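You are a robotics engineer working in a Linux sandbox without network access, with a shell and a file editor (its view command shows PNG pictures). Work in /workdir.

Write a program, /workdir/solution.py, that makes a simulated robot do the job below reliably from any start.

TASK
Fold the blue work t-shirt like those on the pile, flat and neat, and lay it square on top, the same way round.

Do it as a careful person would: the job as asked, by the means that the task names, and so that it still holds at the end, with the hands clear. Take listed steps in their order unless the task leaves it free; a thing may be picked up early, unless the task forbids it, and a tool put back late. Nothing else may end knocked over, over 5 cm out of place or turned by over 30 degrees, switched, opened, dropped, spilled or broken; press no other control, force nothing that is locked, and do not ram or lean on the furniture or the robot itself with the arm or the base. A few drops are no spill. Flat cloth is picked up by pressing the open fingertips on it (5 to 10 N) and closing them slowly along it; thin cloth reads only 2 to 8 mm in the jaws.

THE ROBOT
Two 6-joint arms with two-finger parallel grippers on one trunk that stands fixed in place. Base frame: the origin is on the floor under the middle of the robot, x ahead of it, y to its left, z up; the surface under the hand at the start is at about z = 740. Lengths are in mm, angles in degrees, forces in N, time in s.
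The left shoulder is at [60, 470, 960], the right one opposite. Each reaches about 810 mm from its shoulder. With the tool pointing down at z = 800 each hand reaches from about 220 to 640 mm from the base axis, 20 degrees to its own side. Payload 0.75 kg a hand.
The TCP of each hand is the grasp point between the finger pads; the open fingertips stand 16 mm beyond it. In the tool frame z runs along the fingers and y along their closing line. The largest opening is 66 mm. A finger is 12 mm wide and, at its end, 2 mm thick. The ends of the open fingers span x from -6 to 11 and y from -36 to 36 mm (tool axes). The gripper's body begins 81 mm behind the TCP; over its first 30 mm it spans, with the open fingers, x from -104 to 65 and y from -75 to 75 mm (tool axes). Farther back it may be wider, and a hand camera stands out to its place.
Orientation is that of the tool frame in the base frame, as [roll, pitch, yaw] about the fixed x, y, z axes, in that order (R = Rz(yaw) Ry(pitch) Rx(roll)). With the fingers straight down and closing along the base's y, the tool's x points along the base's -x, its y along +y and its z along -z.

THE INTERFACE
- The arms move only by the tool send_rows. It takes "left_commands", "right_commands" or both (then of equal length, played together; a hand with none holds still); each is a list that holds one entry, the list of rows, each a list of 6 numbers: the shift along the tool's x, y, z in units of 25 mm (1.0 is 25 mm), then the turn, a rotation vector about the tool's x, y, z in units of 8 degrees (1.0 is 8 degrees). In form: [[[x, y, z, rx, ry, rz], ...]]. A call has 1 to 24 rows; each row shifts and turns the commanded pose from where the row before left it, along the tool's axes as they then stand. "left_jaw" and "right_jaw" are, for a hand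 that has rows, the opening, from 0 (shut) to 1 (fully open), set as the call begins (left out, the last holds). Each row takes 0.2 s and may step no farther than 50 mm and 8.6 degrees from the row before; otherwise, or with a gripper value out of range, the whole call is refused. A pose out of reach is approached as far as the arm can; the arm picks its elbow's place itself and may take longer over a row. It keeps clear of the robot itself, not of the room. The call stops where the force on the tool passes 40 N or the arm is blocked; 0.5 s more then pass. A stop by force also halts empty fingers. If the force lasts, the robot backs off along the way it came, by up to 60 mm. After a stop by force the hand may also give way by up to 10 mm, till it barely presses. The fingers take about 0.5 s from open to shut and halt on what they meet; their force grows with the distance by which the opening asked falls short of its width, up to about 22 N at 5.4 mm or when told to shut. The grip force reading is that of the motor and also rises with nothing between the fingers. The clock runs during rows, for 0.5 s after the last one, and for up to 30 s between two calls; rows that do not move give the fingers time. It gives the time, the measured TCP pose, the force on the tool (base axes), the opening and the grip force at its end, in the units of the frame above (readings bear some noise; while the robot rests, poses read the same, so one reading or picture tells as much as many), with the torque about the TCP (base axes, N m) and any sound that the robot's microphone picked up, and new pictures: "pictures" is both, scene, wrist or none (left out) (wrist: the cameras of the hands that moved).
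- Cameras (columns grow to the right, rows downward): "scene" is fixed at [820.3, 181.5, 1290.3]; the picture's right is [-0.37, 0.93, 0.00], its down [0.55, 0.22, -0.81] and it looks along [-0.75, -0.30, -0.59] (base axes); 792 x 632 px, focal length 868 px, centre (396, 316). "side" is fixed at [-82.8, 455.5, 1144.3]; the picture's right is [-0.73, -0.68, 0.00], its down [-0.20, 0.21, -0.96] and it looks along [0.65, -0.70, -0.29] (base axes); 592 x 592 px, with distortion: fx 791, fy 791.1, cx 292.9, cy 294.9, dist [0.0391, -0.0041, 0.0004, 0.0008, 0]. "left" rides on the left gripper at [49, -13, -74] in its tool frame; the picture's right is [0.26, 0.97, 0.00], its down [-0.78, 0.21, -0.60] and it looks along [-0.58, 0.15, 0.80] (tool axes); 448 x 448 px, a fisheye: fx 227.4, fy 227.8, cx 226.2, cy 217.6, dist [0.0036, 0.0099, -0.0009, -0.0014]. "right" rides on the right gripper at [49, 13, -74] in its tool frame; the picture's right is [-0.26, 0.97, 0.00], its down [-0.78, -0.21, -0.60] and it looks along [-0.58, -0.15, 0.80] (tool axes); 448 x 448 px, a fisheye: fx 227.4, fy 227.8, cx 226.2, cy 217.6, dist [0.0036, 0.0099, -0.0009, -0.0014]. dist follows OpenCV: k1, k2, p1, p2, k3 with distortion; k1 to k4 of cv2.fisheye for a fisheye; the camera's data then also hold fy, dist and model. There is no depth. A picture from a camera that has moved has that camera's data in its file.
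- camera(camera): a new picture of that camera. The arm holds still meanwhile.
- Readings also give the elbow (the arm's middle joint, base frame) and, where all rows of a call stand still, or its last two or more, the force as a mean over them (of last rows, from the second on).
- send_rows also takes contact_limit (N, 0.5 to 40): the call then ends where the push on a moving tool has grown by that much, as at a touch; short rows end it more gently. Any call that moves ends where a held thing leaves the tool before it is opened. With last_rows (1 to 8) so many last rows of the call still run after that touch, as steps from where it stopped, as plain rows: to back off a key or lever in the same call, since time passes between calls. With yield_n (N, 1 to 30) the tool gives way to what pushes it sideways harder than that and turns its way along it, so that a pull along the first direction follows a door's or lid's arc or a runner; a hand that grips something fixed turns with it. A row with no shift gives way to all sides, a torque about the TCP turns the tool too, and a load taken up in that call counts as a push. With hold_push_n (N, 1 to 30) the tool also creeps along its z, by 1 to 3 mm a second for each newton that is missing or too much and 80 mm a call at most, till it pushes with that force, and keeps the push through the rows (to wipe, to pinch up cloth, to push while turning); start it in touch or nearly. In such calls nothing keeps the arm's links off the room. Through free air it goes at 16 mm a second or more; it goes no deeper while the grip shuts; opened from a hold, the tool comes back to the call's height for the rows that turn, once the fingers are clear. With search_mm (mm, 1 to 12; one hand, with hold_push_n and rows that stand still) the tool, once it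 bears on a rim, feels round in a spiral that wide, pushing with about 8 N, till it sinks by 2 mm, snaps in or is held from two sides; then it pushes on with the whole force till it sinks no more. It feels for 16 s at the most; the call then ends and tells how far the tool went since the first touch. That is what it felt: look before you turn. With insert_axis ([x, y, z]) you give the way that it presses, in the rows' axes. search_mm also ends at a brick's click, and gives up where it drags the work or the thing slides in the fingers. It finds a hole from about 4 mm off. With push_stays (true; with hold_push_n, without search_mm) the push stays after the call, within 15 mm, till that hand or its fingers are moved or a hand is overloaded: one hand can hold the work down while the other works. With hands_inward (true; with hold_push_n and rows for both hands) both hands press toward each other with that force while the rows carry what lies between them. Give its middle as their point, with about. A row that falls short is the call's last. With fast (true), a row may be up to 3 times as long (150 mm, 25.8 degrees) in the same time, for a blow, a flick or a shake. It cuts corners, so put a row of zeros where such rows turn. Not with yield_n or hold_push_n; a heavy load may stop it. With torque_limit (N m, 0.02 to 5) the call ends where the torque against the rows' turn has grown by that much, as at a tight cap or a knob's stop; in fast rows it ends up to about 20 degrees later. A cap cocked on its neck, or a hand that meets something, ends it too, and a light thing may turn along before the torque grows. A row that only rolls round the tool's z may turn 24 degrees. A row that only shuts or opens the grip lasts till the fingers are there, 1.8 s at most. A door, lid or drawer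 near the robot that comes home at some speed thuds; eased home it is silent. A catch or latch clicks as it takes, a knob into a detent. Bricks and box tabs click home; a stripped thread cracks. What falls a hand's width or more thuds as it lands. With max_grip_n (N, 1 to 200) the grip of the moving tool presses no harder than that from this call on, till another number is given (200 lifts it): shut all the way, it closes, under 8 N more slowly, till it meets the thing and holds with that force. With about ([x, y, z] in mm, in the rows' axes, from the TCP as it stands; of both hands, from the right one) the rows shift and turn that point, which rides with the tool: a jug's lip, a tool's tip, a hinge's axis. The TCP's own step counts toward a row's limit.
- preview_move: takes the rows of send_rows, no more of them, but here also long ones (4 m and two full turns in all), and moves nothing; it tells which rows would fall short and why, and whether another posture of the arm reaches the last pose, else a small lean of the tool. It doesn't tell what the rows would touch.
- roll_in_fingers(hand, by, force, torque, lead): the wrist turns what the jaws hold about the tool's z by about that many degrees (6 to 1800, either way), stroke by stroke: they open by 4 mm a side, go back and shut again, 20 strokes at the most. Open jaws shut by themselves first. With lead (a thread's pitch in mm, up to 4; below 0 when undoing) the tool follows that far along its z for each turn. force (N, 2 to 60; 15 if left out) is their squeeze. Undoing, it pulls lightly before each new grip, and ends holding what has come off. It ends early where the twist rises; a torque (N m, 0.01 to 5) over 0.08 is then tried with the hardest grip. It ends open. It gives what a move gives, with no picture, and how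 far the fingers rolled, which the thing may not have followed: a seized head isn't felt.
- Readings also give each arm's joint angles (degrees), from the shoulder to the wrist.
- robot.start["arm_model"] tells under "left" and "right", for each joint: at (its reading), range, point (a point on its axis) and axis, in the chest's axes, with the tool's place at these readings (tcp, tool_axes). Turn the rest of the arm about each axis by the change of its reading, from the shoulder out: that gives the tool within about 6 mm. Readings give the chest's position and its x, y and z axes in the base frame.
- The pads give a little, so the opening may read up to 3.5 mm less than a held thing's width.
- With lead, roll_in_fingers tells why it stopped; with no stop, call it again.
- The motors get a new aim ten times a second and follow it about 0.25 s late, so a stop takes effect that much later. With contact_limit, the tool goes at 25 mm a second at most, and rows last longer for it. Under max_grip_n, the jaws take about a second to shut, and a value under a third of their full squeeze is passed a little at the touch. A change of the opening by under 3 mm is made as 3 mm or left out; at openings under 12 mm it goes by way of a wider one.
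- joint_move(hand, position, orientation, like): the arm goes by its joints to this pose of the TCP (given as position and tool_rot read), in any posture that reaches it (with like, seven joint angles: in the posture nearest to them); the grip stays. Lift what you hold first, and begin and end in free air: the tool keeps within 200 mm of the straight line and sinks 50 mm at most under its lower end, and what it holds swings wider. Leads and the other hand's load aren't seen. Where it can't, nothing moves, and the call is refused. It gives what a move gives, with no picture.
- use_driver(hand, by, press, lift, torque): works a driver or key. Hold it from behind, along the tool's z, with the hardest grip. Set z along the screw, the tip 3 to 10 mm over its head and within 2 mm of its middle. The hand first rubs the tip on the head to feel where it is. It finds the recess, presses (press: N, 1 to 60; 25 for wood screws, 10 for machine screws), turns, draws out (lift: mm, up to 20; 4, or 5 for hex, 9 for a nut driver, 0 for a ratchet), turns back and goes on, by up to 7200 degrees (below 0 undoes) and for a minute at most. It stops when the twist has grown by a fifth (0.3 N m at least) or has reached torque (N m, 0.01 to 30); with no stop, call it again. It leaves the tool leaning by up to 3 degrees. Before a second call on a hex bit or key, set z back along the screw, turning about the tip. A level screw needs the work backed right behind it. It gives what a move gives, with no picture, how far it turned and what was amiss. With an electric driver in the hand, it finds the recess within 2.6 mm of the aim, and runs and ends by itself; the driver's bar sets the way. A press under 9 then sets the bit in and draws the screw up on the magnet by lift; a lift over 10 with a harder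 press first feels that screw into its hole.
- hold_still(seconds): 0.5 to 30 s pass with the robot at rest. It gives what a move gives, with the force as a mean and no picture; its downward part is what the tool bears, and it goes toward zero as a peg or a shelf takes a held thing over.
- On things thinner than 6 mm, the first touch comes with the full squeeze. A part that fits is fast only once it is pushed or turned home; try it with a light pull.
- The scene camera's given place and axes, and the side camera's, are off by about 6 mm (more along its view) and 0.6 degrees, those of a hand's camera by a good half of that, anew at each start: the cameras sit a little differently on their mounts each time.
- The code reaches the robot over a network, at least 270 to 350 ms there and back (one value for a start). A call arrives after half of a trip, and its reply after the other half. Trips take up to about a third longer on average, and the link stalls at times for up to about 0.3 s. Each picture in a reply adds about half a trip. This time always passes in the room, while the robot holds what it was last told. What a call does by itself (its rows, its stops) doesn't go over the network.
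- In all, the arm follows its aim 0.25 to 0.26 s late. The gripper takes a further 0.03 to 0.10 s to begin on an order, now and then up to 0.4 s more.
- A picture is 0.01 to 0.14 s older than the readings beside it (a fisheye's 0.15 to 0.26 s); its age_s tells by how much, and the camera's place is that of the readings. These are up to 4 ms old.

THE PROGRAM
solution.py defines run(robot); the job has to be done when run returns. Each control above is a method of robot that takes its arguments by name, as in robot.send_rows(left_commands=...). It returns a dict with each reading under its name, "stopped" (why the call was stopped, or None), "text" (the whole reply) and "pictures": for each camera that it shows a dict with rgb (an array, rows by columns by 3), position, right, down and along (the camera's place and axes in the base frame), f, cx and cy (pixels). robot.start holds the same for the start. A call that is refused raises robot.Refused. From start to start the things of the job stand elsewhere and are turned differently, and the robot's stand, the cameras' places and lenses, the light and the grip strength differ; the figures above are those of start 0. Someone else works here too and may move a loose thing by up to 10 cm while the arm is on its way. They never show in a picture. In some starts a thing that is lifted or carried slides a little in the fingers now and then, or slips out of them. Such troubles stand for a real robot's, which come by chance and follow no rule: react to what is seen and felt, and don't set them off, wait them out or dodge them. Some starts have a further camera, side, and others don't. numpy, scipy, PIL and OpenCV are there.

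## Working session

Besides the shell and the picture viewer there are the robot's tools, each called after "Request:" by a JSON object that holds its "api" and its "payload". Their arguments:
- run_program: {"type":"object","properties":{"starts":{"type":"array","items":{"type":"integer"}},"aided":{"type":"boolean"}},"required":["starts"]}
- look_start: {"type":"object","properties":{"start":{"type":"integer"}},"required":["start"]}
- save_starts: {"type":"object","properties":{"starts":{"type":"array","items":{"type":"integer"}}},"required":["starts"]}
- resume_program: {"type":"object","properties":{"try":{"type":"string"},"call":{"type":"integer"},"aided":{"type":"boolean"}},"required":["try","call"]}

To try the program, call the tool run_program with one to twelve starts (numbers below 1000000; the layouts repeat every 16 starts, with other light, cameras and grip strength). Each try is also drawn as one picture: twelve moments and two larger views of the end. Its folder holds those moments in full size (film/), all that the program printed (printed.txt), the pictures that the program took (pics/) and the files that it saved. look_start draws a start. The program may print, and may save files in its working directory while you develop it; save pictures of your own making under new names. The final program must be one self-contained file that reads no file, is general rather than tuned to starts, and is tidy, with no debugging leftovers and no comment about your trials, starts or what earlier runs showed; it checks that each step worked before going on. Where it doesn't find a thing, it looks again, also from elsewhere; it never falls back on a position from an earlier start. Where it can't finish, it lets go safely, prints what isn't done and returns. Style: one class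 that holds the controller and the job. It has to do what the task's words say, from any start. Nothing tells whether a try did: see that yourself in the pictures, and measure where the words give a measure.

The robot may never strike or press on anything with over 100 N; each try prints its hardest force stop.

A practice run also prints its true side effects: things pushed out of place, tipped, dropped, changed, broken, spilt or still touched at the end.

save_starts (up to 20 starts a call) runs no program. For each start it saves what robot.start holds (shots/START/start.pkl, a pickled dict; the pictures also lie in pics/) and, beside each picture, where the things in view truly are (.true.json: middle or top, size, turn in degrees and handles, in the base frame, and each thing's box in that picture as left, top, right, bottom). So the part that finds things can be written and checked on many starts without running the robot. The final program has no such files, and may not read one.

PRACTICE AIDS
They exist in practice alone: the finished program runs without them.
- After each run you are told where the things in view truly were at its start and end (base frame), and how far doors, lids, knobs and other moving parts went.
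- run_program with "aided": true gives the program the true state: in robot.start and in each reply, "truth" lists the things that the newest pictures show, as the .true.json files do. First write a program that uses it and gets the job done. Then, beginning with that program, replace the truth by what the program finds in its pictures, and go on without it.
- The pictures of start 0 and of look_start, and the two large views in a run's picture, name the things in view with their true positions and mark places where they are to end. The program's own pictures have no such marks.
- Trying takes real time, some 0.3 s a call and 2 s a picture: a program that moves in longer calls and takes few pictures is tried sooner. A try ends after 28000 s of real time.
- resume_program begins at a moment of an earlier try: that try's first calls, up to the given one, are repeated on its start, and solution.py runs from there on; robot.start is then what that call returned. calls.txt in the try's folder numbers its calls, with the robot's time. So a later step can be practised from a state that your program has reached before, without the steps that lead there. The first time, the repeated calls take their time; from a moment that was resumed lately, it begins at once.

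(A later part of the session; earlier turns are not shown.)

```bash
cd /workdir; cat dev/core.py
```

```text
from types import SimpleNamespace

import cv2
import numpy as np
from scipy import ndimage
from scipy.spatial import cKDTree
from scipy.spatial.transform import Rotation, Slerp

HANDS = ("left", "right")
SIDE = {"left": 1.0, "right": -1.0}
UP = np.array([0.0, 0.0, 1.0])
TABLE = 740.0
CLOTH = TABLE + 2.0
TIP = np.array([2.5, 0.0, 16.0])
UPPER_ARM, FOREARM, HAND = 305.9, 300.0, 199.7
REACH = 586.0
GRIP = 25.0
FRONT = 262.0
THINNEST = 1.3
BEND = 0.25
FRICTION_RADIUS = 125.0
CELL = 2.5
GRID = np.stack(np.meshgrid(np.arange(170, 930, CELL), np.arange(-900, 640, CELL), indexing="ij"), -1)


def unit(v):
    v = np.asarray(v, float)
    return v / (np.linalg.norm(v, axis=-1, keepdims=True) + 1e-12)


def turn(axis, degrees):
    return Rotation.from_rotvec(np.asarray(axis, float) * np.radians(degrees)).as_matrix()


def bearing(v):
    return float(np.degrees(np.arctan2(v[1], v[0])))


def heading(degrees):
    return np.array([np.cos(np.radians(degrees)), np.sin(np.radians(degrees))])


def lifted(xy, z):
    return np.array([xy[0], xy[1], z], float)


def tool_axes(yaw=0.0, lean=0.0, toward=0.0):
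    """Fingers down, turned by yaw, then leant so that they point toward the given bearing."""
    return turn(lifted(heading(toward - 90), 0), lean) @ turn(UP, yaw) @ np.diag([-1.0, 1.0, -1.0])


class Unfinished(Exception):
    """A step of the job can't be done."""


class Missed(Unfinished):
    """The shirt wasn't caught, but still lies so that the step can begin anew."""


class ShirtFolder:
    def __init__(self, robot):
        self.robot = robot
        self.reading = robot.start
        self.shoulder = {h: np.array([60.0, 470.0 * SIDE[h], 960.0]) for h in HANDS}
        self.joint_error = {h: np.zeros(6) for h in HANDS}
        self.mount_error = {c: np.zeros(6) for c in (*HANDS, "scene", "side")}
        self.aim = {h: self.read_pose(h) for h in HANDS}
        self.goal = {h: self.tip_pose(h) for h in HANDS}
        self.level = {h: 0.0 for h in HANDS}
        self.adrift = set()
        self.pile = self.topmost = self.home = None

    # ---- kinematics

    def read_pose(self, hand):
        axes = Rotation.from_euler("xyz", self.reading[hand + "_tool_rot"], degrees=True).as_matrix()
        return np.array(self.reading[hand + "_position"], float), axes

    def joint_lines(self, hand, tcp, axes):
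        """Direction of, and a point on, each joint's axis for this tool pose (elbow up)."""
        shoulder = self.shoulder[hand]
        wrist = tcp - HAND * axes[:, 2]
        span = min(np.linalg.norm(wrist - shoulder), UPPER_ARM + FOREARM - 0.1)
        out = unit(wrist - shoulder)
        across = unit(np.cross(UP, out))
        along = (span ** 2 + UPPER_ARM ** 2 - FOREARM ** 2) / (2 * span)
        elbow = shoulder + along * out + np.sqrt(UPPER_ARM ** 2 - along ** 2) * np.cross(out, across)
        forearm = unit(wrist - elbow)
        return [(UP, shoulder), (across, shoulder), (across, elbow), (forearm, wrist),
                (unit(np.cross(forearm, axes[:, 2])), wrist), (axes[:, 2], wrist)]

    @staticmethod
    def displaced(lines, errors, position, axes):
        for (axis, point), error in zip(lines[::-1], errors[::-1]):
            rotation = turn(axis, error)
            position, axes = point + rotation @ (position - point), rotation @ axes
        return position, axes

    def true_tip(self, hand, tcp, axes):
        return self.displaced(self.joint_lines(hand, tcp, axes), self.joint_error[hand], tcp + axes @ TIP, axes)

    def tip_pose(self, hand):
        return self.true_tip(hand, *self.read_pose(hand))

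    def motor_pose(self, hand, tip, axes):
        """The pose to command so that the fingertips truly come to this one."""
        tcp, rot = tip - axes @ TIP, axes
        for _ in range(3):
            rot = axes @ self.true_tip(hand, tcp, rot)[1].T @ rot
            tcp = tcp + tip - self.true_tip(hand, tcp, rot)[0]
        return tcp, rot

    def limits(self, hand, tcp, axes):
        """By how much a commanded pose overstretches the arm, and by how much it leaves the wrist too straight."""
        lines = self.joint_lines(hand, tcp, axes)
        across, elbow, forearm, wrist = lines[1][0], lines[2][1], *lines[3]
        rise = np.degrees(np.arcsin((elbow[2] - self.shoulder[hand][2]) / UPPER_ARM))
        bend = np.degrees(np.arctan2(np.cross(forearm, axes[:, 2]) @ across, forearm @ axes[:, 2]))
        stretch = np.linalg.norm(wrist - self.shoulder[hand]) - REACH
        return max(stretch, 3 * (11.5 - rise), 2 * (bend - 118)), 12 - bend

    def reachable(self, hand, tip, axes):
        return max(self.limits(hand, *self.motor_pose(hand, tip, axes))) <= 0

    def within_reach(self, hand, tip, axes):
        """The command for this pose, with the tool leant, and at last drawn in, as far as the arm needs."""
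        out = unit((tip - self.shoulder[hand]) * [1, 1, 0])
        outward, inward = turn(np.cross(out, UP), 0.5), turn(np.cross(out, UP), -0.5)
        for _ in range(3):
            tcp, rot = self.motor_pose(hand, tip, axes)
            point = tcp + rot @ TIP
            for tries in range(400):
                stretch, straight = self.limits(hand, point - rot @ TIP, rot)
                if stretch <= 0 and straight <= 0:
                    break
                if stretch > 0 and straight > -1:
                    point = point - 2 * unit(point - self.shoulder[hand])
                else:
                    rot = (outward if stretch > 0 else inward) @ rot
            if tries < 3:
                break
            axes = self.true_tip(hand, point - rot @ TIP, rot)[1]
        return point - rot @ TIP, rot

    def pitched(self, hand, tip, axes, line):
        """This pose with the tool turned about the level line of this bearing, no more than the arm's reach asks for."""
        hinge = lifted(heading(line), 0)
        hinge *= np.sign(np.cross(hinge, axes[:, 2]) @ ((tip - self.shoulder[hand]) * [1, 1, 0]))
        options = []
        for pitch in range(0, 76, 3):
            pose = tip, turn(hinge, pitch) @ axes
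            options.append((self.limits(hand, *self.motor_pose(hand, *pose))[0], pitch, pose))
            if options[-1][0] < -8:
                break
        return min(options)[2]

    def pinch_pose(self, hand, xy, yaw, height, least_lean):
        """Fingertips level on this point, leaning as nearly toward the given bearing as the arm's reach allows."""
        radial = bearing(lifted(xy, 0) - self.shoulder[hand])
        tip = lifted(xy, height - 14)
        for share in np.linspace(0, 1, 9):
            toward = yaw + share * (radial - yaw)
            for lean in (*np.arange(least_lean, 28 + 20 * share, 2.0), *np.arange(least_lean - 2, -1, -2.0)):
                axes = tool_axes(toward, lean, toward)
                if self.reachable(hand, tip, axes) and self.reachable(hand, tip + 50 * UP, axes):
                    return lifted(xy, height), axes
        return None

    # ---- motion

    def follow(self, paths, jaw=None, hold=0, pictures=None, **options):
        """Plays true fingertip poses, one list a hand and all equally long, a row each."""
        aims = {h: [self.aim[h]] + [self.within_reach(h, *pose) for pose in path] for h, path in paths.items()}
        steps = {h: [self.aim[h]] for h in paths}
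        for i in range(len(next(iter(paths.values())))):
            count = max(self.rows_needed(a[i], a[i + 1], 49.0) for a in aims.values())
            for hand, a in aims.items():
                steps[hand] += self.between(a[i], a[i + 1], count)
        rows = {hand: self.rows(poses) + [[0.0] * 6] * hold for hand, poses in steps.items()}
        for hand, poses in steps.items():
            self.aim[hand], self.goal[hand] = poses[-1], paths[hand][-1]
        total = len(next(iter(rows.values())))
        for first in range(0, total, 24):
            call = dict(options)
            for hand in paths:
                call[hand + "_commands"] = [rows[hand][first:first + 24]]
                if jaw is not None:
                    call[hand + "_jaw"] = jaw
            if pictures and first + 24 >= total:
                call["pictures"] = pictures
            self.reading = self.robot.send_rows(**call)
            if self.reading["stopped"] or "out of reach" in self.reading["text"]:
                for hand in paths:
                    self.aim[hand], self.goal[hand] = self.read_pose(hand), self.tip_pose(hand)
                self.adrift |= set(paths)
                return False
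        return True

    def is_clear(self, *legs):
        """Whether the arms can go through these poses without meeting each other or the trunk."""
        call = {hand + "_commands": [self.rows([self.aim[hand]] + [self.within_reach(hand, *leg[hand]) for leg in legs])]
                for hand in legs[0]}
        return "fall short" not in self.robot.preview_move(**call)["text"]

    @staticmethod
    def rows(poses):
        return [np.r_[r.T @ (q - p) / 25, Rotation.from_matrix(r.T @ s).as_rotvec(degrees=True) / 8].round(5).tolist()
                for (p, r), (q, s) in zip(poses, poses[1:])]

    @staticmethod
    def rows_needed(a, b, step, spin=8.4):
        angle = np.degrees(Rotation.from_matrix(a[1].T @ b[1]).magnitude())
        return max(1, int(np.ceil(max(np.linalg.norm(b[0] - a[0]) / step, angle / spin))))

    @staticmethod
    def between(a, b, count):
        shares = np.arange(1, count + 1) / count
        axes = Slerp([0, 1], Rotation.from_matrix([a[1], b[1]]))(shares).as_matrix()
        return [(a[0] + (b[0] - a[0]) * s, r) for s, r in zip(shares, axes)]

    def move(self, *legs, step=42.0, **options):
        """Goes straight through the given poses; each leg is a dict from hand to pose."""
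        paths = {hand: [] for hand in legs[0]}
        at = {hand: self.goal[hand] for hand in paths}
        for leg in legs:
            count = max(self.rows_needed(at[h], leg[h], step, 7.8) for h in paths)
            for hand in paths:
                paths[hand] += self.between(at[hand], leg[hand], count)
            at = leg
        return self.follow(paths, **options)

    def descend(self, poses, **options):
        """Comes down through free air, where a hand that was stopped earlier can tell its commanded pose anew."""
        if self.move(poses, **options) and self.adrift & set(poses):
            for hand in self.adrift & set(poses):
                tcp, axes = self.read_pose(hand)
                self.aim[hand] = tcp - 4 * UP, self.aim[hand][1]
            self.adrift -= set(poses)
            self.move(poses)

    def shifted(self, hands, shift):
        return {h: (self.goal[h][0] + shift, self.goal[h][1]) for h in hands}

    # ---- pictures

    @staticmethod
    def rays(picture, pixels):
        a = (pixels[:, 0] - picture["cx"]) / picture["f"]
        b = (pixels[:, 1] - picture["cy"]) / picture.get("fy", picture["f"])
        k = picture.get("dist")
        if picture.get("model") == "fisheye":
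            radius = np.hypot(a, b) + 1e-9
            angle = radius
            for _ in range(5):
                angle = radius / np.polyval([k[3], k[2], k[1], k[0], 1], angle ** 2)
            return np.stack([np.sin(angle) * a / radius, np.sin(angle) * b / radius, np.cos(angle)], 1)
        if k is not None and len(a):
            a, b = cv2.undistortPoints(np.stack([a, b], 1)[:, None], np.eye(3), np.array(k, float))[:, 0].T
        return unit(np.stack([a, b, np.ones_like(a)], 1))

    def views(self):
        """The pictures of the last reply, each with what is needed to place its camera."""
        found = []
        for name, picture in self.reading["pictures"].items():
            view = dict(name=name, picture=picture, play=np.zeros(6), origin=np.array(picture["position"], float),
                        axes=np.array([picture["right"], picture["down"], picture["along"]], float).T)
            view["colours"] = self.colours(picture)
            if name in HANDS:
                view["lines"] = self.joint_lines(name, *self.read_pose(name))
            if view["colours"]:
                found.append(view)
        return found

    def camera_pose(self, view):
        error = self.mount_error[view["name"]]
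        origin, axes = view["origin"] + view["axes"] @ error[:3], view["axes"] @ turn(error[3:], 1.0)
        if "lines" in view:
            return self.displaced(view["lines"], self.joint_error[view["name"]] + view["play"], origin, axes)
        return origin, axes

    def on_plane(self, view, rays, height=CLOTH):
        origin, axes = self.camera_pose(view)
        d = rays @ axes.T
        return origin[:2] + d[:, :2] * ((height - origin[2]) / np.minimum(d[:, 2], -1e-3))[:, None]

    def pixels(self, view, points):
        """Where points of the room lie in a hand camera's picture."""
        picture = view["picture"]
        origin, axes = self.camera_pose(view)
        x, y, z = np.moveaxis((points - origin) @ axes, -1, 0)
        radius = np.hypot(x, y) + 1e-9
        angle = np.arctan2(radius, z)
        scale = angle * np.polyval([*picture["dist"][::-1], 1], angle ** 2) / radius
        return picture["cx"] + picture["f"] * scale * x, picture["cy"] + picture["fy"] * scale * y

    @staticmethod
    def colours(picture):
        """How much each pixel is cloth rather than table, and print rather than cloth; None if no cloth shows."""
        image = cv2.GaussianBlur(picture["rgb"].astype("f4"), (0, 0), 0.8)
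        red, green, blue = image.transpose(2, 0, 1)
        total = red + green + blue + 30
        inside = np.zeros(red.shape, bool)
        inside[3:-3, 3:-3] = True
        if picture.get("model") == "fisheye":
            v, u = np.indices(red.shape)
            inside &= np.hypot(u - picture["cx"], v - picture["cy"]) < 238
        blueness, yellowness = blue - red, (red + green) / 2 - blue
        sure = (blueness / total > 0.12) & (blue > 70) & inside
        if sure.sum() < 200:
            return None
        cloth = np.median(image[sure], 0)
        light = (blueness / total < 0.03) & (green > 1.15 * cloth[1]) & inside
        if light.sum() < 200:
            return None
        table = np.median(image[light], 0)
        shirt = (blueness / total > 0.09) & (blue > 0.4 * cloth[2])
        tint = (green - blue) / total
        yellow = (tint > np.median(tint[light]) + 0.035) & (red > 110)
        labels = ndimage.label(yellow)[0]
        surrounded = ndimage.grey_closing(shirt, size=(61, 1)) | ndimage.grey_closing(shirt, size=(1, 61))
        yellow &= (np.bincount(labels.ravel(), surrounded.ravel()) > 0.6 * np.bincount(labels.ravel()))[labels]
        low = (cloth[0] + cloth[1]) / 2 - cloth[2]
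        high = np.median(yellowness[yellow & inside]) if (yellow & inside).sum() > 30 else np.inf
        vivid = ndimage.binary_dilation(-tint > 0.55 * np.median(-tint[sure]))
        return SimpleNamespace(
            cloth=(blueness - table[2] + table[0]) / (cloth[2] - cloth[0] - table[2] + table[0]), vivid=vivid,
            print=(yellowness - low) / (high - low) * ndimage.binary_dilation(yellow, iterations=2),
            blue=shirt, table=(green > 0.72 * table[1]) & (blueness / total < 0.04) & ~yellow,
            dark=(blue < 0.6 * cloth[2]) & (red < 0.45 * table[0]) & (blueness / total < 0.09), inside=inside)

    @staticmethod
    def edges(colours):
        """Sub-pixel points on the cloth's outline (kind 0) and the print's (kind 1), with outward normals."""

        def at(field, points):
            return ndimage.map_coordinates(field.astype("f4"), points.T[::-1], order=1, mode="nearest")

        found = [(np.zeros(0), np.zeros((0, 2)), np.zeros((0, 2)))]
        for kind, field in enumerate((colours.cloth, colours.print)):
            contours = cv2.findContours((field > 0.5).astype("u1"), cv2.RETR_EXTERNAL, cv2.CHAIN_APPROX_NONE)[0]
            contours = [c[:, 0] for c in contours if len(c) > 40]
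            if not contours:
                continue
            points = np.vstack(contours)[::3].astype(float)
            dv, du = np.gradient(cv2.GaussianBlur(field, (0, 0), 1.5))
            normals = -unit(np.stack([at(du, points), at(dv, points)], 1))
            profile = np.stack([at(field, points + normals * s) for s in np.arange(-4, 4.1, 0.5)], 1)
            high, low = profile[:, :2].mean(1, keepdims=True), profile[:, -2:].mean(1, keepdims=True)
            points += normals * (np.clip((profile - low) / (high - low + 1e-6), 0, 1).sum(1, keepdims=True) / 2 - 4.25)
            outer, inner = points + 4 * normals, points - 4 * normals
            good = at(colours.inside, outer) * at(colours.inside, inner) > 0.99
            good &= (at(colours.blue, outer) if kind else at(colours.table, outer) * at(colours.blue, inner)) > 0.9
            found.append((np.full(good.sum(), kind), points[good], normals[good]))
        return tuple(np.concatenate(part) for part in zip(*found))

    def calibrate(self, views, wanted):
        """Fits the joints' zero errors and the cameras' mounts so that all views show the shirt in one place."""
        used = []
        for view in views:
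            kind, pixels, normals = self.edges(view["colours"])
            rays = self.rays(view["picture"], pixels)
            xy = self.on_plane(view, rays)
            keep = (rays @ view["axes"][2] < -0.35) & wanted(xy)
            if keep.sum() > 15:
                pixels, normals = pixels[keep], normals[keep]
                steps = (0, normals[:, ::-1] * [1, -1], normals)
                used.append((view, kind[keep], [self.rays(view["picture"], pixels + s) for s in steps]))
        unknowns = [(self.joint_error[h], i, s) for h in HANDS for i, s in enumerate((0.8, 0.6, 0.7, 3, 3, 3))]
        for name, error in self.mount_error.items():
            spread = (2, 2, 2, 0.25, 0.25, 0.25) if name in HANDS else (3.5, 3.5, 6, 0.35, 0.35, 0.35)
            unknowns += [(error, i, s) for i, s in enumerate(spread)]
        unknowns += [(v["play"], i, 0.25) for v, _, _ in used if "lines" in v for i in (3, 4, 5)]
        firmness = np.array([s for _, _, s in unknowns], float) ** -2
        for gate in (60, 45, 30, 20, 12, 8, 6, 5):
            seen = []
            for view, kind, (rays, along, outward) in used:
                xy = self.on_plane(view, rays)
                normals = unit(self.on_plane(view, along) - xy)[:, ::-1] * [1, -1]
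                pixel = np.sum(normals * (self.on_plane(view, outward) - xy), 1)
                normals *= np.sign(pixel)[:, None]
                slope = np.zeros((len(xy), 2, len(unknowns)))
                own = (self.joint_error.get(view["name"]), self.mount_error[view["name"]], view["play"])
                for k, (array, i, _) in enumerate(unknowns):
                    if any(array is a for a in own):
                        array[i] += 1e-3
                        slope[:, :, k] = (self.on_plane(view, rays) - xy) / 1e-3
                        array[i] -= 1e-3
                keys = np.c_[xy, normals * gate * 1.2, kind * 1000]
                seen.append((xy, normals, 0.5 + 0.3 * pixel ** 2, slope, keys, cKDTree(keys)))
            matrix, push = np.diag(firmness), -firmness * [a[i] for a, i, _ in unknowns]
            gaps = []
            for first in seen:
                for second in seen:
                    if first is second:
                        continue
                    distance, j = second[5].query(first[4], distance_upper_bound=gate + 3)
                    i = np.flatnonzero(np.isfinite(distance))
                    j = j[i]
                    gap = np.sum((first[0][i] - second[0][j]) * second[1][j], 1)
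                    rows = np.einsum("na,nak->nk", second[1][j], first[3][i] - second[3][j])
                    noise = first[2][i] + second[2][j]
                    weight = 1 / (noise * (1 + gap ** 2 / (noise + (gate / 4) ** 2)) * 3 * len(seen))
                    matrix += (rows.T * weight) @ rows
                    push -= (rows.T * weight) @ gap
                    gaps.append(gap)
            for (array, i, _), change in zip(unknowns, np.linalg.solve(matrix, push)):
                array[i] += change
        self.goal = {h: self.true_tip(h, *self.aim[h]) for h in HANDS}
        gaps = np.concatenate(gaps)
        return len(gaps), np.median(np.abs(gaps))
```

```bash
cd /workdir; cat dev/see.py
```

```text
    # ---- finding the shirts

    def prints_in(self, view):
        """The ray through the middle of each whole chest print in a picture."""
        colours = view["colours"]
        labels = ndimage.label(ndimage.binary_fill_holes(ndimage.binary_closing(colours.print > 0.5)))[0]
        found = []
        for label in np.flatnonzero(np.bincount(labels.ravel())[1:] > 40) + 1:
            blob = labels == label
            ring = ndimage.binary_dilation(blob, iterations=4) & ~ndimage.binary_dilation(blob)
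            rays = self.rays(view["picture"], np.argwhere(blob)[:, ::-1].astype(float))
            hull = cv2.moments(cv2.convexHull(self.on_plane(view, rays).astype("f4")))
            if colours.inside[ring].all() and colours.dark[ring].mean() < 0.02 and 1500 < hull["m00"] < 7500:
                middle = lifted(np.array([hull["m10"], hull["m01"]]) / hull["m00"], CLOTH)
                found.append(unit(middle - self.camera_pose(view)[0]))
        return found

    def prints(self, views, height, doubt):
        """The places of the chest prints, whose height is known to within the given doubt."""
        groups = []
        for view in (v for v in views if v["name"] in HANDS):
            origin = self.camera_pose(view)[0]
            for ray in (r for r in self.prints_in(view) if r[2] < -0.5):
                spot = origin + ray * (height - origin[2]) / ray[2]
                group = next((g for g in groups if np.linalg.norm(g[0][2] - spot) < 150), None)
                if group is None:
                    groups.append(group := [])
                group.append((origin, ray, spot))
        places = []
        for group in groups:
            matrix, push = np.outer(UP, UP) * (2 / doubt) ** 2, height * UP * (2 / doubt) ** 2
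            for origin, ray, _ in group:
                across = (np.eye(3) - np.outer(ray, ray)) * ray[2] ** 2
                matrix, push = matrix + across, push + across @ origin
            places.append(np.linalg.solve(matrix, push))
        return places

    def top_view(self, views, height):
        """The cloth and the prints on a grid at this height, each cell from the steepest clear views."""
        points = np.dstack([GRID, np.full(GRID.shape[:2], height)])
        total = np.zeros(points.shape)
        for view in (v for v in views if v["name"] in HANDS):
            colours = view["colours"]
            hidden = ndimage.binary_dilation(ndimage.binary_opening(colours.dark, iterations=2), iterations=3)
            layers = np.dstack([colours.cloth * colours.vivid * ~hidden, colours.print, colours.inside * np.where(hidden, 0.01, 1)])
            u, v = self.pixels(view, points)
            layers = cv2.remap(layers.astype("f4"), u.astype("f4"), v.astype("f4"), cv2.INTER_LINEAR)
            weight = layers[..., 2] ** 4 * unit(self.camera_pose(view)[0] - points)[..., 2] ** 14
            total += np.dstack([layers[..., 0], layers[..., 1], np.ones_like(weight)]) * weight[..., None]
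        return total[..., 0] / (total[..., 2] + 1e-60) > 0.5, total[..., 1] / (total[..., 2] + 1e-60) > 0.5

    def piece_at(self, views, place, radius, without=None):
        """The garment whose print is at this place: its axes, and its outline measured from the print."""
        cloth, yellow = self.top_view(views, (place[2] + max(CLOTH, place[2] - 16)) / 2)
        distance = np.linalg.norm(GRID - place[:2], axis=-1)
        yellow = ndimage.binary_fill_holes(yellow & (distance < 90))
        cloth = ndimage.binary_fill_holes(cloth | (distance < 90)) & (distance < radius)
        if without is not None:
            cloth &= ~self.covers(without, GRID, 8)
        labels = ndimage.label(ndimage.binary_opening(cloth, iterations=3))[0]
        mask = (labels == labels.flat[np.argmin(distance)]) & (labels > 0)
        mask = ndimage.binary_dilation(mask, iterations=3) & cloth
        if yellow.sum() < 100 or mask.sum() * CELL ** 2 < 50000:
            return None
        rim = GRID[mask & ~ndimage.binary_erosion(mask)]

        def straightness(angle):
            spread = [rim @ heading(angle + quarter) for quarter in (0, 90)]
            counts = [np.bincount(((s - s.min()) * 2).astype(int)).astype(float) for s in spread]
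            return sum(np.sum(ndimage.gaussian_filter1d(c, 5, mode="constant") ** 2) for c in counts)

        angle = max(np.arange(0, 90, 2.0), key=straightness)
        angle = max(angle + np.arange(-2, 2.1, 0.2), key=straightness)
        quarters = angle + np.arange(-180, 180, 90)
        chest = place[:2] - GRID[mask].mean(0)
        triangle = GRID[yellow] @ [1, 1j]
        points_to = np.angle(np.sum((triangle - triangle.mean()) ** 3))
        if np.linalg.norm(chest) > 80:
            angle = max(quarters, key=lambda a: chest @ heading(a))
        else:
            angle = max(quarters, key=lambda a: np.cos(points_to - 3 * np.radians(a)))
        tri = angle + (np.degrees(points_to) / 3 - angle + 60) % 120 - 60
        return self.measured(SimpleNamespace(mark=place[:2], top=place[2], tri=tri, area=GRID[mask]), angle)

    def measured(self, piece, angle):
        piece.angle, piece.up, piece.right = angle, heading(angle), heading(angle - 90)
        piece.cells = (piece.area - piece.mark) @ np.array([piece.up, piece.right]).T
        middle = piece.cells[np.abs(piece.cells[:, 1]) < 120]
        piece.low, piece.high = self.extent(piece, 0, -100, 100)[0], np.percentile(middle[:, 0], 99.97) + 2
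        piece.sides = self.extent(piece, 1, piece.low + 30, piece.high - 70)
        piece.length, piece.width = piece.high - piece.low, np.ptp(piece.sides)
        piece.middle = self.spot(piece, (piece.low + piece.high) / 2, piece.sides.mean())
        return piece

    def by_collar(self, piece):
        """The same garment with its axis taken from the print and, if that shows, from the middle of the collar."""
        piece = self.measured(piece, piece.tri)
        tips = []
        for side in (-1, 1):
            cells = piece.cells[np.abs(piece.cells[:, 1] - 75 * side) < 55]
            tips.append(cells[cells[:, 0] > cells[:, 0].max() - 4].mean(0))
        up, right = np.mean(tips, 0)
        self.note("collar", tips=tips, snap=False)
        if 130 < np.linalg.norm(tips[0] - tips[1]) < 175 and 175 < up < 225:
            return self.measured(piece, piece.angle - 0.6 * bearing((up, right)))
        return piece

    def carried_with(self, pile, before, now):
        """The pile after a print that lies on it has gone from one pose to another."""
        change = now.tri - before.tri
        mark = now.mark + turn(UP, change)[:2, :2] @ (pile.mark - before.mark)
        angle = pile.angle + change
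        pile = SimpleNamespace(**vars(pile) | dict(mark=mark, angle=angle, up=heading(angle), right=heading(angle - 90)))
        pile.middle = self.spot(pile, (pile.low + pile.high) / 2, pile.sides.mean())
        return pile

    @staticmethod
    def extent(piece, axis, low, high):
        """The outline's usual least and greatest value on one axis (0 up, 1 right), within a band on the other."""
        band = np.floor((piece.cells[:, 1 - axis] - low) / (2 * CELL)).astype(int)
        rows = [piece.cells[band == i, axis] for i in range(int((high - low) / (2 * CELL)))]
        ends = [(row.min() - CELL / 2, row.max() + CELL / 2) for row in rows if len(row)]
        return np.median(ends, 0) if ends else np.zeros(2)

    @staticmethod
    def spot(piece, up, right):
        return piece.mark + up * piece.up + right * piece.right

    @staticmethod
    def covers(piece, points, margin):
        offset = points - piece.middle
        return ((np.abs(offset @ piece.up) < piece.length / 2 + margin)
                & (np.abs(offset @ piece.right) < piece.width / 2 + margin))
```

```bash
cd /workdir; cat dev/devx.py; cat dev/e13.py dev/e14.py dev/e15.py; cat dev/build.sh; cat dev/tab4.py; cat dev/tab3.py; cat /tmp/v.py /tmp/f.py /tmp/s.py; cat dev/show.py; cat dev/fake.py
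```

```text
import pickle, time, traceback
np.set_printoptions(precision=1, suppress=True, linewidth=190)
LAYOUT={(392, 142, 976): 0, (282, 63, 1076): 1, (272, 99, 1072): 2, (332, 117, 991): 3, (380, 174, 985): 4, (287, 29, 1045): 5, (286, 34, 1048): 6, (344, 77, 1038): 7, (349, 229, 1038): 8, (330, 126, 1036): 9, (318, 154, 1026): 10, (340, 91, 975): 11, (325, 138, 1028): 12, (326, 262, 1072): 13, (332, 120, 1018): 14, (336, 105, 1024): 15}
class Counted:
    def __init__(s,r): s.r=r; s.n=0; s.start=r.start; s.Refused=r.Refused
    def __getattr__(s,k):
        f=getattr(s.r,k)
        def g(**a): s.n+=1; return f(**a)
        return g
class Dev(ShirtFolder):
    def __init__(s,robot):
        s.logf=open('log.txt','w'); s.recs=[]; s.truth={}; s.snaps=True; s.cams=set(robot.start['pictures'])|{'scene'}
        super().__init__(Counted(robot))
        p=np.array(robot.start['left_position']); s.lay=LAYOUT[min(LAYOUT,key=lambda k:np.linalg.norm(p-k))]
        s.note_truth()
    def say(s,*a): print(*a,file=s.logf,flush=True)
    def note_truth(s,r=None):
        T=(r or s.reading).get('truth') or []; T=T['things'] if isinstance(T,dict) else T
        for t in T: s.truth['shirt' if 'work' in t['name'] else 'upper' if t['centre'][2]>760 else 'lower']={k:t[k] for k in t if k not in ('name','box')}|dict(t=s.reading['clock'])
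    def stack_names(s): return '/'.join([f.name for f in traceback.extract_stack() if f.name in STEPS][-2:])
    def follow(s,paths,**k):
        ok=super().follow(paths,**k); r=s.reading; s.note_truth()
        extra=[l for l in r['text'].split('\n') if not l.startswith(('clock','left_','right_','chest','left joints allow','right joints allow','pictures','truth'))]
        if any(extra): s.say('   TEXT',' | '.join(extra)[:900])
        for h in paths:
            p,R=s.tip_pose(h); g,G=s.goal[h]
            s.say(f"{s.stack_names():24s} #{s.robot.n} t={r['clock']:.1f} {h[0]} tip={p} err={p-g} lean={np.degrees(np.arccos(-R[2,2])):.0f} F={np.array(r[h+'_wrist_force'])} w={r[h+'_gripper_width']} g={r[h+'_gripper_force']} q={np.array(r[h+'_joint angles']).round()[[1,3,4,5,6]]} {r['stopped'] or ''}")
        return ok
    def keep(s,tag,views,piece=None):
        out=[]
        for v in views:
            o,A=s.camera_pose(v); c=dict(v['picture']); c.update(position=o,right=A[:,0],down=A[:,1],along=A[:,2]); out.append((v['name'],c))
        s.recs.append((tag,out,dict(s.truth,piece=piece and s.plain(piece)))); pickle.dump(s.recs,open('recs.pkl','wb'))
    @staticmethod
    def plain(p): return {k:np.round(v,2).tolist() for k,v in vars(p).items() if k not in ('cells','views','area')}
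    def state(s,tag,**pieces):
        s.say('STATE',tag,repr(dict(call=s.robot.n,t=s.reading['clock'],joint_error={k:v.round(3).tolist() for k,v in s.joint_error.items()},mount_error={k:v.round(3).tolist() for k,v in s.mount_error.items()},level={h:float(v) for h,v in s.level.items()},pile=s.pile and s.plain(s.pile),lay=s.lay,aim={h:(s.aim[h][0].round(2).tolist(),s.aim[h][1].round(6).tolist()) for h in HANDS},pieces={k:s.plain(p) for k,p in pieces.items()})))
    def restore(s,S):
        mk=lambda d: SimpleNamespace(**{k:np.array(v) if isinstance(v,list) else v for k,v in d.items()})
        for k in ('joint_error','mount_error'): setattr(s,k,{h:np.array(v) for h,v in S[k].items()})
        s.level=S['level']; s.pile=mk(S['pile']); s.lay=S['lay']; s.robot.n=S['call']
        s.aim={h:(np.array(p),Rotation.from_matrix(R).as_matrix()) for h,(p,R) in S['aim'].items()}; s.goal={h:s.true_tip(h,*s.aim[h]) for h in HANDS}
        return {k:mk(v) for k,v in S['pieces'].items()}
    def find(s,name,*a,**k):
        t=time.process_time(); p=super().find(name,*a,**k); tag=s.stack_names()+':'+name
        s.say(f"FOUND {tag} mark={p.mark} top={p.top:.1f} ang={p.angle:.1f} tri={p.tri:.1f} low={p.low:.0f} high={p.high:.0f} sides={p.sides} L={p.length:.0f} W={p.width:.0f} mid={p.middle} cpu={time.process_time()-t:.1f}")
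        for k,v in s.truth.items(): s.say('TRUTH',k,v)
        s.keep(tag,p.views[-4:] if a[0] else p.views,p); s.state(tag,last=p); return p
    def calibrate(s,*a):
        r=super().calibrate(*a); s.say('cal',r,s.joint_error); return r
    def peek(s,tag,xy):
        V=s.look({'right':s.eye_pose('right',xy,40)}); s.keep('peek '+tag,V)
    def note(s,tag,snap=True,**k):
        s.say('NOTE',tag,k)
        if s.snaps and snap:
            for c in ('scene','side'):
                if c in s.cams:
                    r=s.robot.camera(camera=c); s.note_truth(r); s.recs.append(('snap '+s.stack_names()+' '+tag,[(c,r['pictures'][c])],dict(s.truth)))
            pickle.dump(s.recs,open('recs.pkl','wb'))
            for k,v in s.truth.items(): s.say('TRUTH',k,v)
STEPS=('survey','draw_within_reach','take_by_side','draw_aside','fold_across','fold_sides','pat_flat','check_fold','put_pile_back','let_go','push_pile','slide_pile','pinch','release','look')
BASE=dict(plean=18,ff=6,fold=3,near_in=42,far_at=100,span=338,drag=45,late=45,end_y=-140,drag_at=290,lead=25,spare=16,snap=False,neck=125,neck_yaw=90,shift_x=10,shift_y=50,gain=18,line=-4,shoulder=95,taut=10,dup=0,dnear=17,dx=17,dz=3,twist=42,twist2=14,dip=30,pile_x=409,gap=186,end=(283,145),via=(20,0),end_angle=84,peek=True)
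def run(robot):
    d=Dev(robot); d.V=dict(BASE)
    d.V.update({12:dict(dip=0),7:dict(dip=0,drag=60,late=60),0:dict(dip=45,drag=60,late=35),5:dict(dip=45,neck_yaw=0,gain=-15),8:dict(drag=30,late=50)}.get(d.lay,{})); d.say('V',d.V)
    d.work()
def run(robot):
    d=Dev(robot); d.V=dict(BASE,snap=True)
    h,e={13:(295,-140),12:(295,-110),8:(270,-140),4:(270,-110),0:(315,-140),7:(240,-140),1:(240,-110),5:(290,-90)}[d.lay]
    d.V.update(drag_at=h,end_y=e,lead=max(10,(330-h)*.6)); d.say('V',d.V)
    d.fold_across(d.draw_within_reach(d.survey()))
def table_fold(self,hold):
    hold.span += self.V["taut"]
    pile=SimpleNamespace(**vars(self.pile)|dict(mark=np.array([386.,-36.]),angle=0.,up=heading(0),right=heading(-90),top=742.))
    up = (pile.low + pile.high) / 2 - hold.middle + self.V["dup"]
    def held(start, angle, height):
        return {h: self.pitched(h, *pose, angle) for h, pose in self.held(hold, start, angle, height).items()}
    def above(right, height, twist):
        return held(self.spot(pile, up, right), pile.angle + bearing((hold.span, twist)), pile.top + 8 + height)
    near, far, wide = pile.sides[0] + self.V["dnear"], pile.sides[1] + self.V["dx"], pile.width + self.V["dz"]
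    tw, tw2, dip = self.V["twist"], self.V["twist2"], self.V["dip"]
    self.carry([held(hold.start + [15, 0], hold.angle, CLOTH + 70), held(hold.start + [30, 20], hold.angle - 5, CLOTH + 330),
                held(hold.start + [10, 90], hold.angle/2, CLOTH + 500), above(far - 210, wide + 225, tw2)], 32)
    self.move(self.shifted(HANDS,0),hold=2); self.note('hung')
    self.carry([above(far - 184, wide + 175, tw2), above(far, wide, tw), above(far, wide - dip, tw)], 22)
    self.carry([above(far - 110, wide - 110 - dip / 3, (tw + tw2) / 2), above(near + 30, 42, tw2), above(near, 18, tw2)], 22)
    self.release(HANDS, -pile.right)
    self.move(self.shifted(["left"], 80 * UP), {"left": self.rest_pose("left")})
    self.find_folded("unpatted shirt", pile.mark, 764, doubt=8)
def run(robot):
    d=Dev(robot); d.V=dict(BASE)
    d.V.update({12:dict(dip=0),7:dict(dip=0,drag=60,late=60),0:dict(dip=45,drag=60,late=35),5:dict(dip=45,neck_yaw=0,gain=-15),8:dict(drag=30,late=50)}.get(d.lay,{})); d.say('V',d.V)
    table_fold(d,d.take_by_side(d.fold_across(d.draw_within_reach(d.survey()))))
cd /workdir; cat dev/core.py dev/see.py dev/job.py dev/devx.py dev/$1.py > solution.py
import sys,re,ast,numpy as np
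np.set_printoptions(precision=0,suppress=True,linewidth=220)
for run in sys.argv[2:]:
    L=[l.rstrip() for l in open(f'/workdir/runs/{sys.argv[1]}_start{run}/log.txt',errors='ignore')]
    print('==',run); tip={}
    for i,l in enumerate(L):
        if ' tip=' in l: tip[l.split()[3]]=np.array(re.search(r'tip=\[(.*?)\]',l).group(1).split(),float)
        T={x.split()[1]:ast.literal_eval(x[x.index('{'):]) for x in L[i+1:i+4] if x.startswith('TRUTH')} if i+1<len(L) and L[i+1].startswith('TRUTH') else {}
        if l.startswith('NOTE') and 'shirt' in T:
            print(f'  {l[5:13]:8s} r',tip['r'],'l',tip['l'],'hem',*[np.array(p) for p in T['shirt']['own_corners'][:2]],'neck',np.array(T['shirt']['neck']))
        if l.startswith('FOUND fold_across') and 'shirt' in T:
            m=np.array([float(v) for v in re.search(r'mark=\[(.*?)\]',l).group(1).split()]); a=np.radians(float(re.search(r'tri=(\S+)',l).group(1)))
            R=np.array([[np.cos(a),np.sin(a)],[np.sin(a),-np.cos(a)]]); f=lambda p:R@(np.array(p[:2])-m)
            low=float(re.search(r'low=(\S+)',l).group(1))
            print('   H hem',*[f(p) for p in T['shirt']['own_corners'][:2]],'neck',f(T['shirt']['neck']),'low',low,'ideal',469+2*low,'tri',np.degrees(a).round(1),'mark',m,'top',T['shirt']['top_z'])
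import sys,re,ast,numpy as np
np.set_printoptions(precision=0,suppress=True,linewidth=200)
for run in sys.argv[2:]:
    L=[l.rstrip() for l in open(f'/workdir/runs/{sys.argv[1]}_start{run}/log.txt',errors='ignore')]
    print('==',run,[l[2:] for l in L if l.startswith('V ')][0][:0])
    last=max(i for i,l in enumerate(L) if l.startswith('FOUND'))
    for i,l in enumerate(L):
        if not l.startswith('FOUND'): continue
        T={x.split()[1]:ast.literal_eval(x[x.index('{'):]) for x in L[i+1:i+4] if x.startswith('TRUTH')}
        if l.startswith('FOUND fold_across') and 'shirt' in T:
            m=np.array([float(v) for v in re.search(r'mark=\[(.*?)\]',l).group(1).split()]); a=np.radians(float(re.search(r'tri=(\S+)',l).group(1)))
            R=np.array([[np.cos(a),np.sin(a)],[np.sin(a),-np.cos(a)]]); f=lambda p:R@(np.array(p[:2])-m)
            print('   H own(rel print)',*[f(p) for p in T['shirt']['own_corners']],'neck',f(T['shirt']['neck']),'top',T['shirt']['top_z'])
        if (l.startswith(('FOUND :unpatted','FOUND check_fold')) or i==last) and 'upper' in T and 'shirt' in T:
            c=np.array(T['upper']['centre'][:2]); a=np.radians(T['upper']['yaw']+90); R=np.array([[np.cos(a),np.sin(a)],[np.sin(a),-np.cos(a)]])
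            f=lambda p:R@(np.array(p[:2])-c)
            C=sorted((f(p) for p in T['shirt']['corners']),key=lambda q:np.arctan2(q[1],q[0]))
            print(f"  {l[6:16]:10s} BL TL TR BR",*C,'hem',*[f(p) for p in T['shirt']['own_corners'][:2]],'neck',f(T['shirt']['neck']),int(T['shirt']['top_z']),T['shirt'].get('size'),T['shirt'].get('yaw'))
import sys; sys.path.insert(0,'/workdir/dev')
from show import *
runs=[sys.argv[1]+'_start%s'%k for k in sys.argv[2:]]
pieces(runs,['fold_across:shirt'],4,half=(300,260),res=1.3)
import sys; sys.path.insert(0,'/workdir/dev')
from show import *
runs=[sys.argv[1]+'_start%s'%k for k in sys.argv[3:]]
pieces(runs,[sys.argv[2]],4,half=(240,200),res=1.0)
import sys; sys.path.insert(0,'/workdir/dev')
from show import *
r=sys.argv[1]; n=int(sys.argv[2]); size=1620//n
out=[]
for cam in ('side','scene'):
  for t,V,T in recs(r):
    if t.startswith('snap') and V[0][0]==cam:
        im=V[0][1]['rgb']; 
        if cam=='scene': im=im[:,100:732]
        out.append(label(cv2.resize(im,(size,size),interpolation=cv2.INTER_AREA),t[5:]))
grid(out,n)
import sys; sys.path.insert(0,'/workdir/dev')
from sheet import *
def around(V,T,half=(230,230),res=1.4,z=None):
    p=T['piece']; m=p['middle']; z=z or (p['top']+max(742,p['top']-16))/2
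    return mosaic([v for v in V if v[0] in('left','right')],res=res,box=(m[0]-half[0],m[0]+half[0],m[1]-half[1],m[1]+half[1]),z=z)
def pieces(runs,tags,cols,**k):
    out=[]
    for tag in tags:
        for r in runs:
            R=[x for x in recs(r) if x[0]==tag]
            if R: out.append(label(around(*R[-1][1:],**k),r[4:]+' '+tag.split(':')[0]))
    grid(out,cols)
def snaps(runs,tags,cols,cam='scene',scale=.55):
    out=[]
    for r in runs:
        for t,V,T in recs(r):
            if t.startswith('snap') and any(x in t for x in tags) and V[0][0]==cam: out.append(label(cv2.resize(V[0][1]['rgb'],None,fx=scale,fy=scale,interpolation=cv2.INTER_AREA),r[4:]+t[4:]))
    grid(out,cols)
# kinematics-only stand-in with drawn pictures, to catch coding errors and poses out of reach
import sys,pickle,json,os,numpy as np,cv2
from scipy.spatial.transform import Rotation as Rot
PILE={0:(441,-531,-89),1:(465,-625,-88),2:(450,-526,-87),4:(513,-540,-90),5:(516,-625,-90),6:(456,-632,-91),12:(551,-494,-88),13:(440,-437,-90),10:(433,-478,-89)}
def hd(a): return np.array([np.cos(np.radians(a)),np.sin(np.radians(a))])
class Fake:
    class Refused(Exception): pass
    def __init__(s,n):
        s.start=pickle.load(open(f'/workdir/shots/{n}/start.pkl','rb')); oy=json.load(open(f'/workdir/shots/{n}/pics/000_right.true.json'))['things'][0]['centre'][1]
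        s.st=dict(s.start); s.P={h:(np.array(s.st[h+'_position']),Rot.from_euler('xyz',s.st[h+'_tool_rot'],degrees=True).as_matrix()) for h in ('left','right')}; s.n=0
        s.rel={h:(s.P[h][1].T@(np.array(c['position'])-s.P[h][0]),s.P[h][1].T@np.array([c['right'],c['down'],c['along']]).T,c) for h,c in s.start['pictures'].items() if h in s.P}
        x,y,a=PILE.get(n,(480,oy-540,-89))
        s.shirt=dict(mark=np.array([447,oy+115.]),a=90,low=-480,sides=(-205,185),z=742); s.pile=dict(mark=np.array([x-25.,y]),a=a+90,low=-155,sides=(-143,143),z=774)
        s.start=dict(s.start,pictures={h:s.draw(h) for h in s.P}); s.st=dict(s.start)
    def draw(s,h):
        t,A,c=s.rel[h]; p,R=s.P[h]; o=p+R@t; A=R@A
        v,u=np.indices((448,448)); a=(u-c['cx'])/c['f']; b=(v-c['cy'])/c['fy']; r=np.hypot(a,b)+1e-9; th=r
        for _ in range(3): th=r/np.polyval([*c['dist'][::-1],1],th**2)
        d=np.dstack([np.sin(th)*a/r,np.sin(th)*b/r,np.cos(th)])@A.T; im=np.zeros((448,448,3),'u1')+np.uint8([205,190,172])
        for q in sorted((s.shirt,s.pile),key=lambda q:q['z']):
            xy=o[:2]+d[...,:2]*((q['z']-o[2])/np.minimum(d[...,2],-1e-3))[...,None]-q['mark']; U=xy@hd(q['a']); W=xy@hd(q['a']-90)
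            im[(U>q['low'])&(U<207-np.abs(np.abs(W)-70)*.3)&(W>q['sides'][0])&(W<q['sides'][1])]=(90,125,170)
            if q.get('sleeve'): im[(W>0)&(W<315)&(U>-60)&(U<79+(315-W)*.6)&(U<190)]=(90,125,170)
            if not q.get('down'): im[(U>-27)&(np.abs(W)<(54-U)*.58)]=(235,210,95)
        return dict(c,rgb=im,position=o.tolist(),right=A[:,0].tolist(),down=A[:,1].tolist(),along=A[:,2].tolist())
    def send_rows(s,**k):
        s.st=dict(s.st,pictures={}); s.n+=1
        for h in s.P:
            if h+'_commands' not in k: continue
            p,R=s.P[h]; rows=k[h+'_commands'][0]; assert 1<=len(rows)<=24
            for r in rows:
                assert np.linalg.norm(r[:3])<=2 and np.linalg.norm(r[3:])*8<=8.6,r
                p=p+R@r[:3]*25; R=R@Rot.from_rotvec(np.radians(r[3:])*8).as_matrix()
            s.P[h]=p,R; s.st[h+'_position']=p.tolist(); s.st[h+'_tool_rot']=Rot.from_matrix(R).as_euler('xyz',degrees=True).tolist(); s.st[h+'_wrist_force']=[0,0,8]
            if h+'_jaw' in k: s.st[h+'_gripper_width']=max(6,66*k[h+'_jaw'])
            if k.get('pictures'): s.st['pictures'][h]=s.draw(h)
        s.st['text']=''; s.st['clock']+=len(rows)*.2+.85
        return s.st
    def camera(s,camera): return dict(pictures={camera:None})
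    def preview_move(s,**k): return dict(text='every row is in reach')
def hook(C,f):
    def wrap(name,fn):
        old=getattr(C,name)
        def new(s,*a,**k):
            r=old(s,*a,**k); fn(s,r,*a,**k); return r
        setattr(C,name,new)
    def released(s,r,*a,**k):
        who=s.stack_names(); p=min((s.goal[h][0] for h in ('left','right')),key=lambda p:p[0])
        if 'fold_across' in who: f.shirt.update(mark=np.array([p[0]+190,p[1]+135]),low=-150,sides=(-203,241),z=748)
        if 'draw_within' in who: f.shirt['mark']=s.goal['left'][0][:2]+[0,-107]
        if 'draw_aside' in who: f.shirt['mark']=s.goal['right'][0][:2]+[150,120]; f.shirt['a']=75
        if 'fold_sides' in who: f.shirt.update(mark=f.pile['mark'].copy(),a=f.pile['a'],sides=(-141,141),z=795); f.on=True
    def pushed(s,r,*a,**k):
        for q in (f.pile,f.shirt)[:1+f.on]: q.update(a=s.last_note['angle']); q['mark']=s.last_note['expect']-25*hd(q['a'])
    f.on=False
    wrap('note',lambda s,r,tag,**k: setattr(s,'last_note',k))
    wrap('release',released); wrap('push_pile',pushed)
if __name__=='__main__':
    src=open('/workdir/solution.py').read(); os.makedirs('/workdir/tmp/f',exist_ok=True); os.chdir('/workdir/tmp/f')
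    for n in sys.argv[1:]:
        g={}; exec(compile(src,'solution.py','exec'),g); f=Fake(int(n)); hook(g['Dev'],f); g['run'](f); print('calls',f.n,'clock',round(f.st['clock']))
```

View /workdir/start0/pics/000_scene.png

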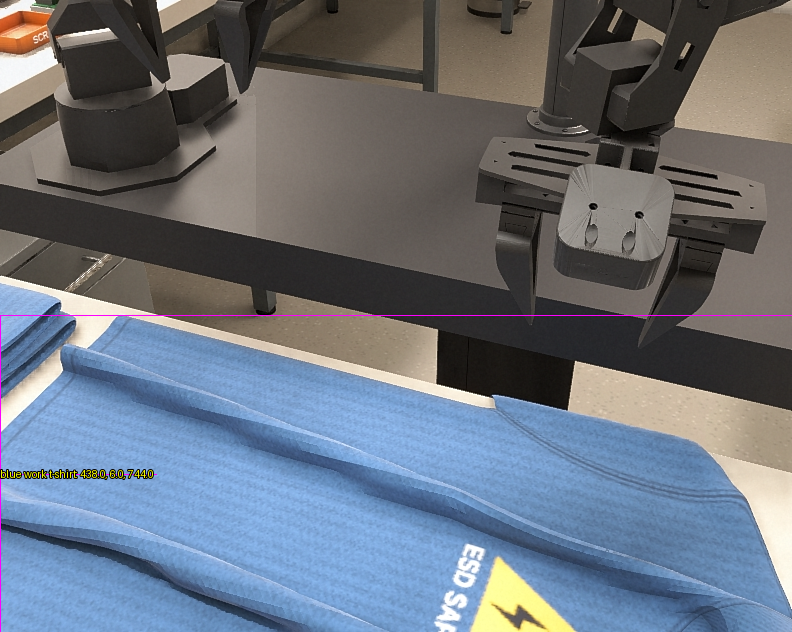

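```bash
cd /workdir; python3 /tmp/v.py 019 13 12 1 5 8 4 0 7; cp tmp/o.jpg tmp/o1.jpg; python3 /tmp/f.py 019 put_pile_back/slide_pile:pile 13 12 1 5 8 4 0 7; cp tmp/o.jpg tmp/o2.jpg; python3 dev/tab3.py 019 13 12 1 5 8 4 0 7
```

```text
== 13 
   H own(rel print) [ 117. -222.] [128. 227.] [ 85. 181.] [  53. -223.] neck [194.   0.] top 795.0
  :unpatted  BL TL TR BR [-177. -142.] [ 144. -163.] [143. 137.] [-169.  110.] hem [120. -52.] [116.  44.] neck [173. -16.] 835 None None
  check_fold BL TL TR BR [-180. -142.] [ 146. -162.] [141. 137.] [-170.  117.] hem [119. -51.] [115.  45.] neck [173. -15.] 815 None None
  put_pile_b BL TL TR BR [-179. -139.] [ 152. -152.] [141. 141.] [-171.  121.] hem [119. -47.] [115.  50.] neck [173. -10.] 815 None None
== 12 
   H own(rel print) [ 112. -208.] [119. 224.] [ 52. 233.] [  17. -218.] neck [188.  -2.] top 796.0
  :unpatted  BL TL TR BR [-194. -137.] [ 142. -148.] [151. 144.] [-168.   90.] hem [106. -48.] [125.  39.] neck [161.  -1.] 837 None None
  check_fold BL TL TR BR [-194. -137.] [ 144. -143.] [148. 148.] [-144.  113.] hem [106. -47.] [124.  40.] neck [160.   3.] 829 None None
  put_pile_b BL TL TR BR [-196. -123.] [ 142. -128.] [145. 164.] [-169.  105.] hem [104. -31.] [121.  55.] neck [159.  19.] 829 None None
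== 1 
   H own(rel print) [ 147. -207.] [ 88. 167.] [ 44. 272.] [  28. -205.] neck [186.  -8.] top 787.0
  :unpatted  BL TL TR BR [-178. -138.] [ 143. -152.] [140. 123.] [-179.   98.] hem [129. -44.] [79. 13.] neck [159. -10.] 839 None None
  check_fold BL TL TR BR [-178. -138.] [ 143. -151.] [139. 125.] [-179.  100.] hem [129. -44.] [79. 13.] neck [159.  -8.] 823 None None
  put_pile_b BL TL TR BR [-180. -124.] [ 141. -137.] [138. 139.] [-181.  115.] hem [128. -29.] [78. 28.] neck [158.   6.] 823 None None
== 5 
   H own(rel print) [ 143. -202.] [ 90. 236.] [ 79. 294.] [  38. -217.] neck [181.   8.] top 791.0
  :unpatted  BL TL TR BR [-176. -148.] [ 143. -149.] [134. 153.] [-202.   84.] hem [128. -63.] [73. 18.] neck [155.   6.] 826 None None
  check_fold BL TL TR BR [-177. -150.] [ 144. -148.] [131. 154.] [-204.   85.] hem [128. -63.] [73. 17.] neck [155.   7.] 815 None None
  put_pile_b BL TL TR BR [-182. -132.] [ 139. -131.] [131. 170.] [-206.  105.] hem [124. -46.] [70. 35.] neck [151.  22.] 815 None None
== 8 
   H own(rel print) [ 143. -207.] [ 74. 195.] [ 46. 222.] [  25. -224.] neck [188.  -1.] top 788.0
  :unpatted  BL TL TR BR [-176. -141.] [ 147. -154.] [153. 109.] [-153.  123.] hem [131. -58.] [89. 34.] neck [163. -14.] 849 None None
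  check_fold BL TL TR BR [-178. -142.] [ 148. -153.] [146. 114.] [-137.  139.] hem [131. -59.] [89. 34.] neck [160. -11.] 833 None None
  put_pile_b BL TL TR BR [-180. -126.] [ 144. -140.] [146. 128.] [-138.  156.] hem [130. -43.] [88. 50.] neck [160.   4.] 832 None None
== 4 
   H own(rel print) [ 128. -198.] [ 71. 170.] [ 53. 189.] [  22. -220.] neck [192. -10.] top 795.0
  :unpatted  BL TL TR BR [-180. -146.] [ 151. -149.] [147. 119.] [-192.  103.] hem [118. -60.] [77.  3.] neck [165. -14.] 830 None None
  check_fold BL TL TR BR [-182. -149.] [ 151. -147.] [146. 120.] [-195.  101.] hem [118. -59.] [77.  3.] neck [164. -12.] 823 None None
  put_pile_b BL TL TR BR [-184. -136.] [ 140. -145.] [144. 131.] [-197.  114.] hem [115. -48.] [74. 15.] neck [162.  -2.] 823 None None
== 0 
   H own(rel print) [ 116. -195.] [ 81. 177.] [ 59. 243.] [  35. -203.] neck [194.  -5.] top 792.0
  :unpatted  BL TL TR BR [-186. -150.] [ 140. -170.] [157. 131.] [-137.  100.] hem [115. -75.] [113.  31.] neck [169. -22.] 849 None None
  check_fold BL TL TR BR [-188. -149.] [ 139. -168.] [155. 134.] [-134.  110.] hem [114. -73.] [112.  32.] neck [169. -20.] 839 None None
  put_pile_b BL TL TR BR [-187. -147.] [ 143. -157.] [150. 144.] [-140.  114.] hem [113. -64.] [109.  42.] neck [166. -11.] 839 None None
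== 7 
   H own(rel print) [ 133. -209.] [146. 153.] [ 41. 219.] [   8. -225.] neck [180.  -2.] top 784.0
  :unpatted  BL TL TR BR [-177. -144.] [ 133. -143.] [124. 121.] [-155.  128.] hem [117. -32.] [96. 25.] neck [147.   2.] 845 None None
  check_fold BL TL TR BR [-179. -146.] [ 133. -142.] [121. 122.] [-163.  123.] hem [117. -32.] [96. 25.] neck [146.   2.] 827 None None
  put_pile_b BL TL TR BR [-180. -128.] [ 132. -125.] [122. 140.] [-164.  143.] hem [117. -13.] [96. 43.] neck [146.  20.] 827 None None
```

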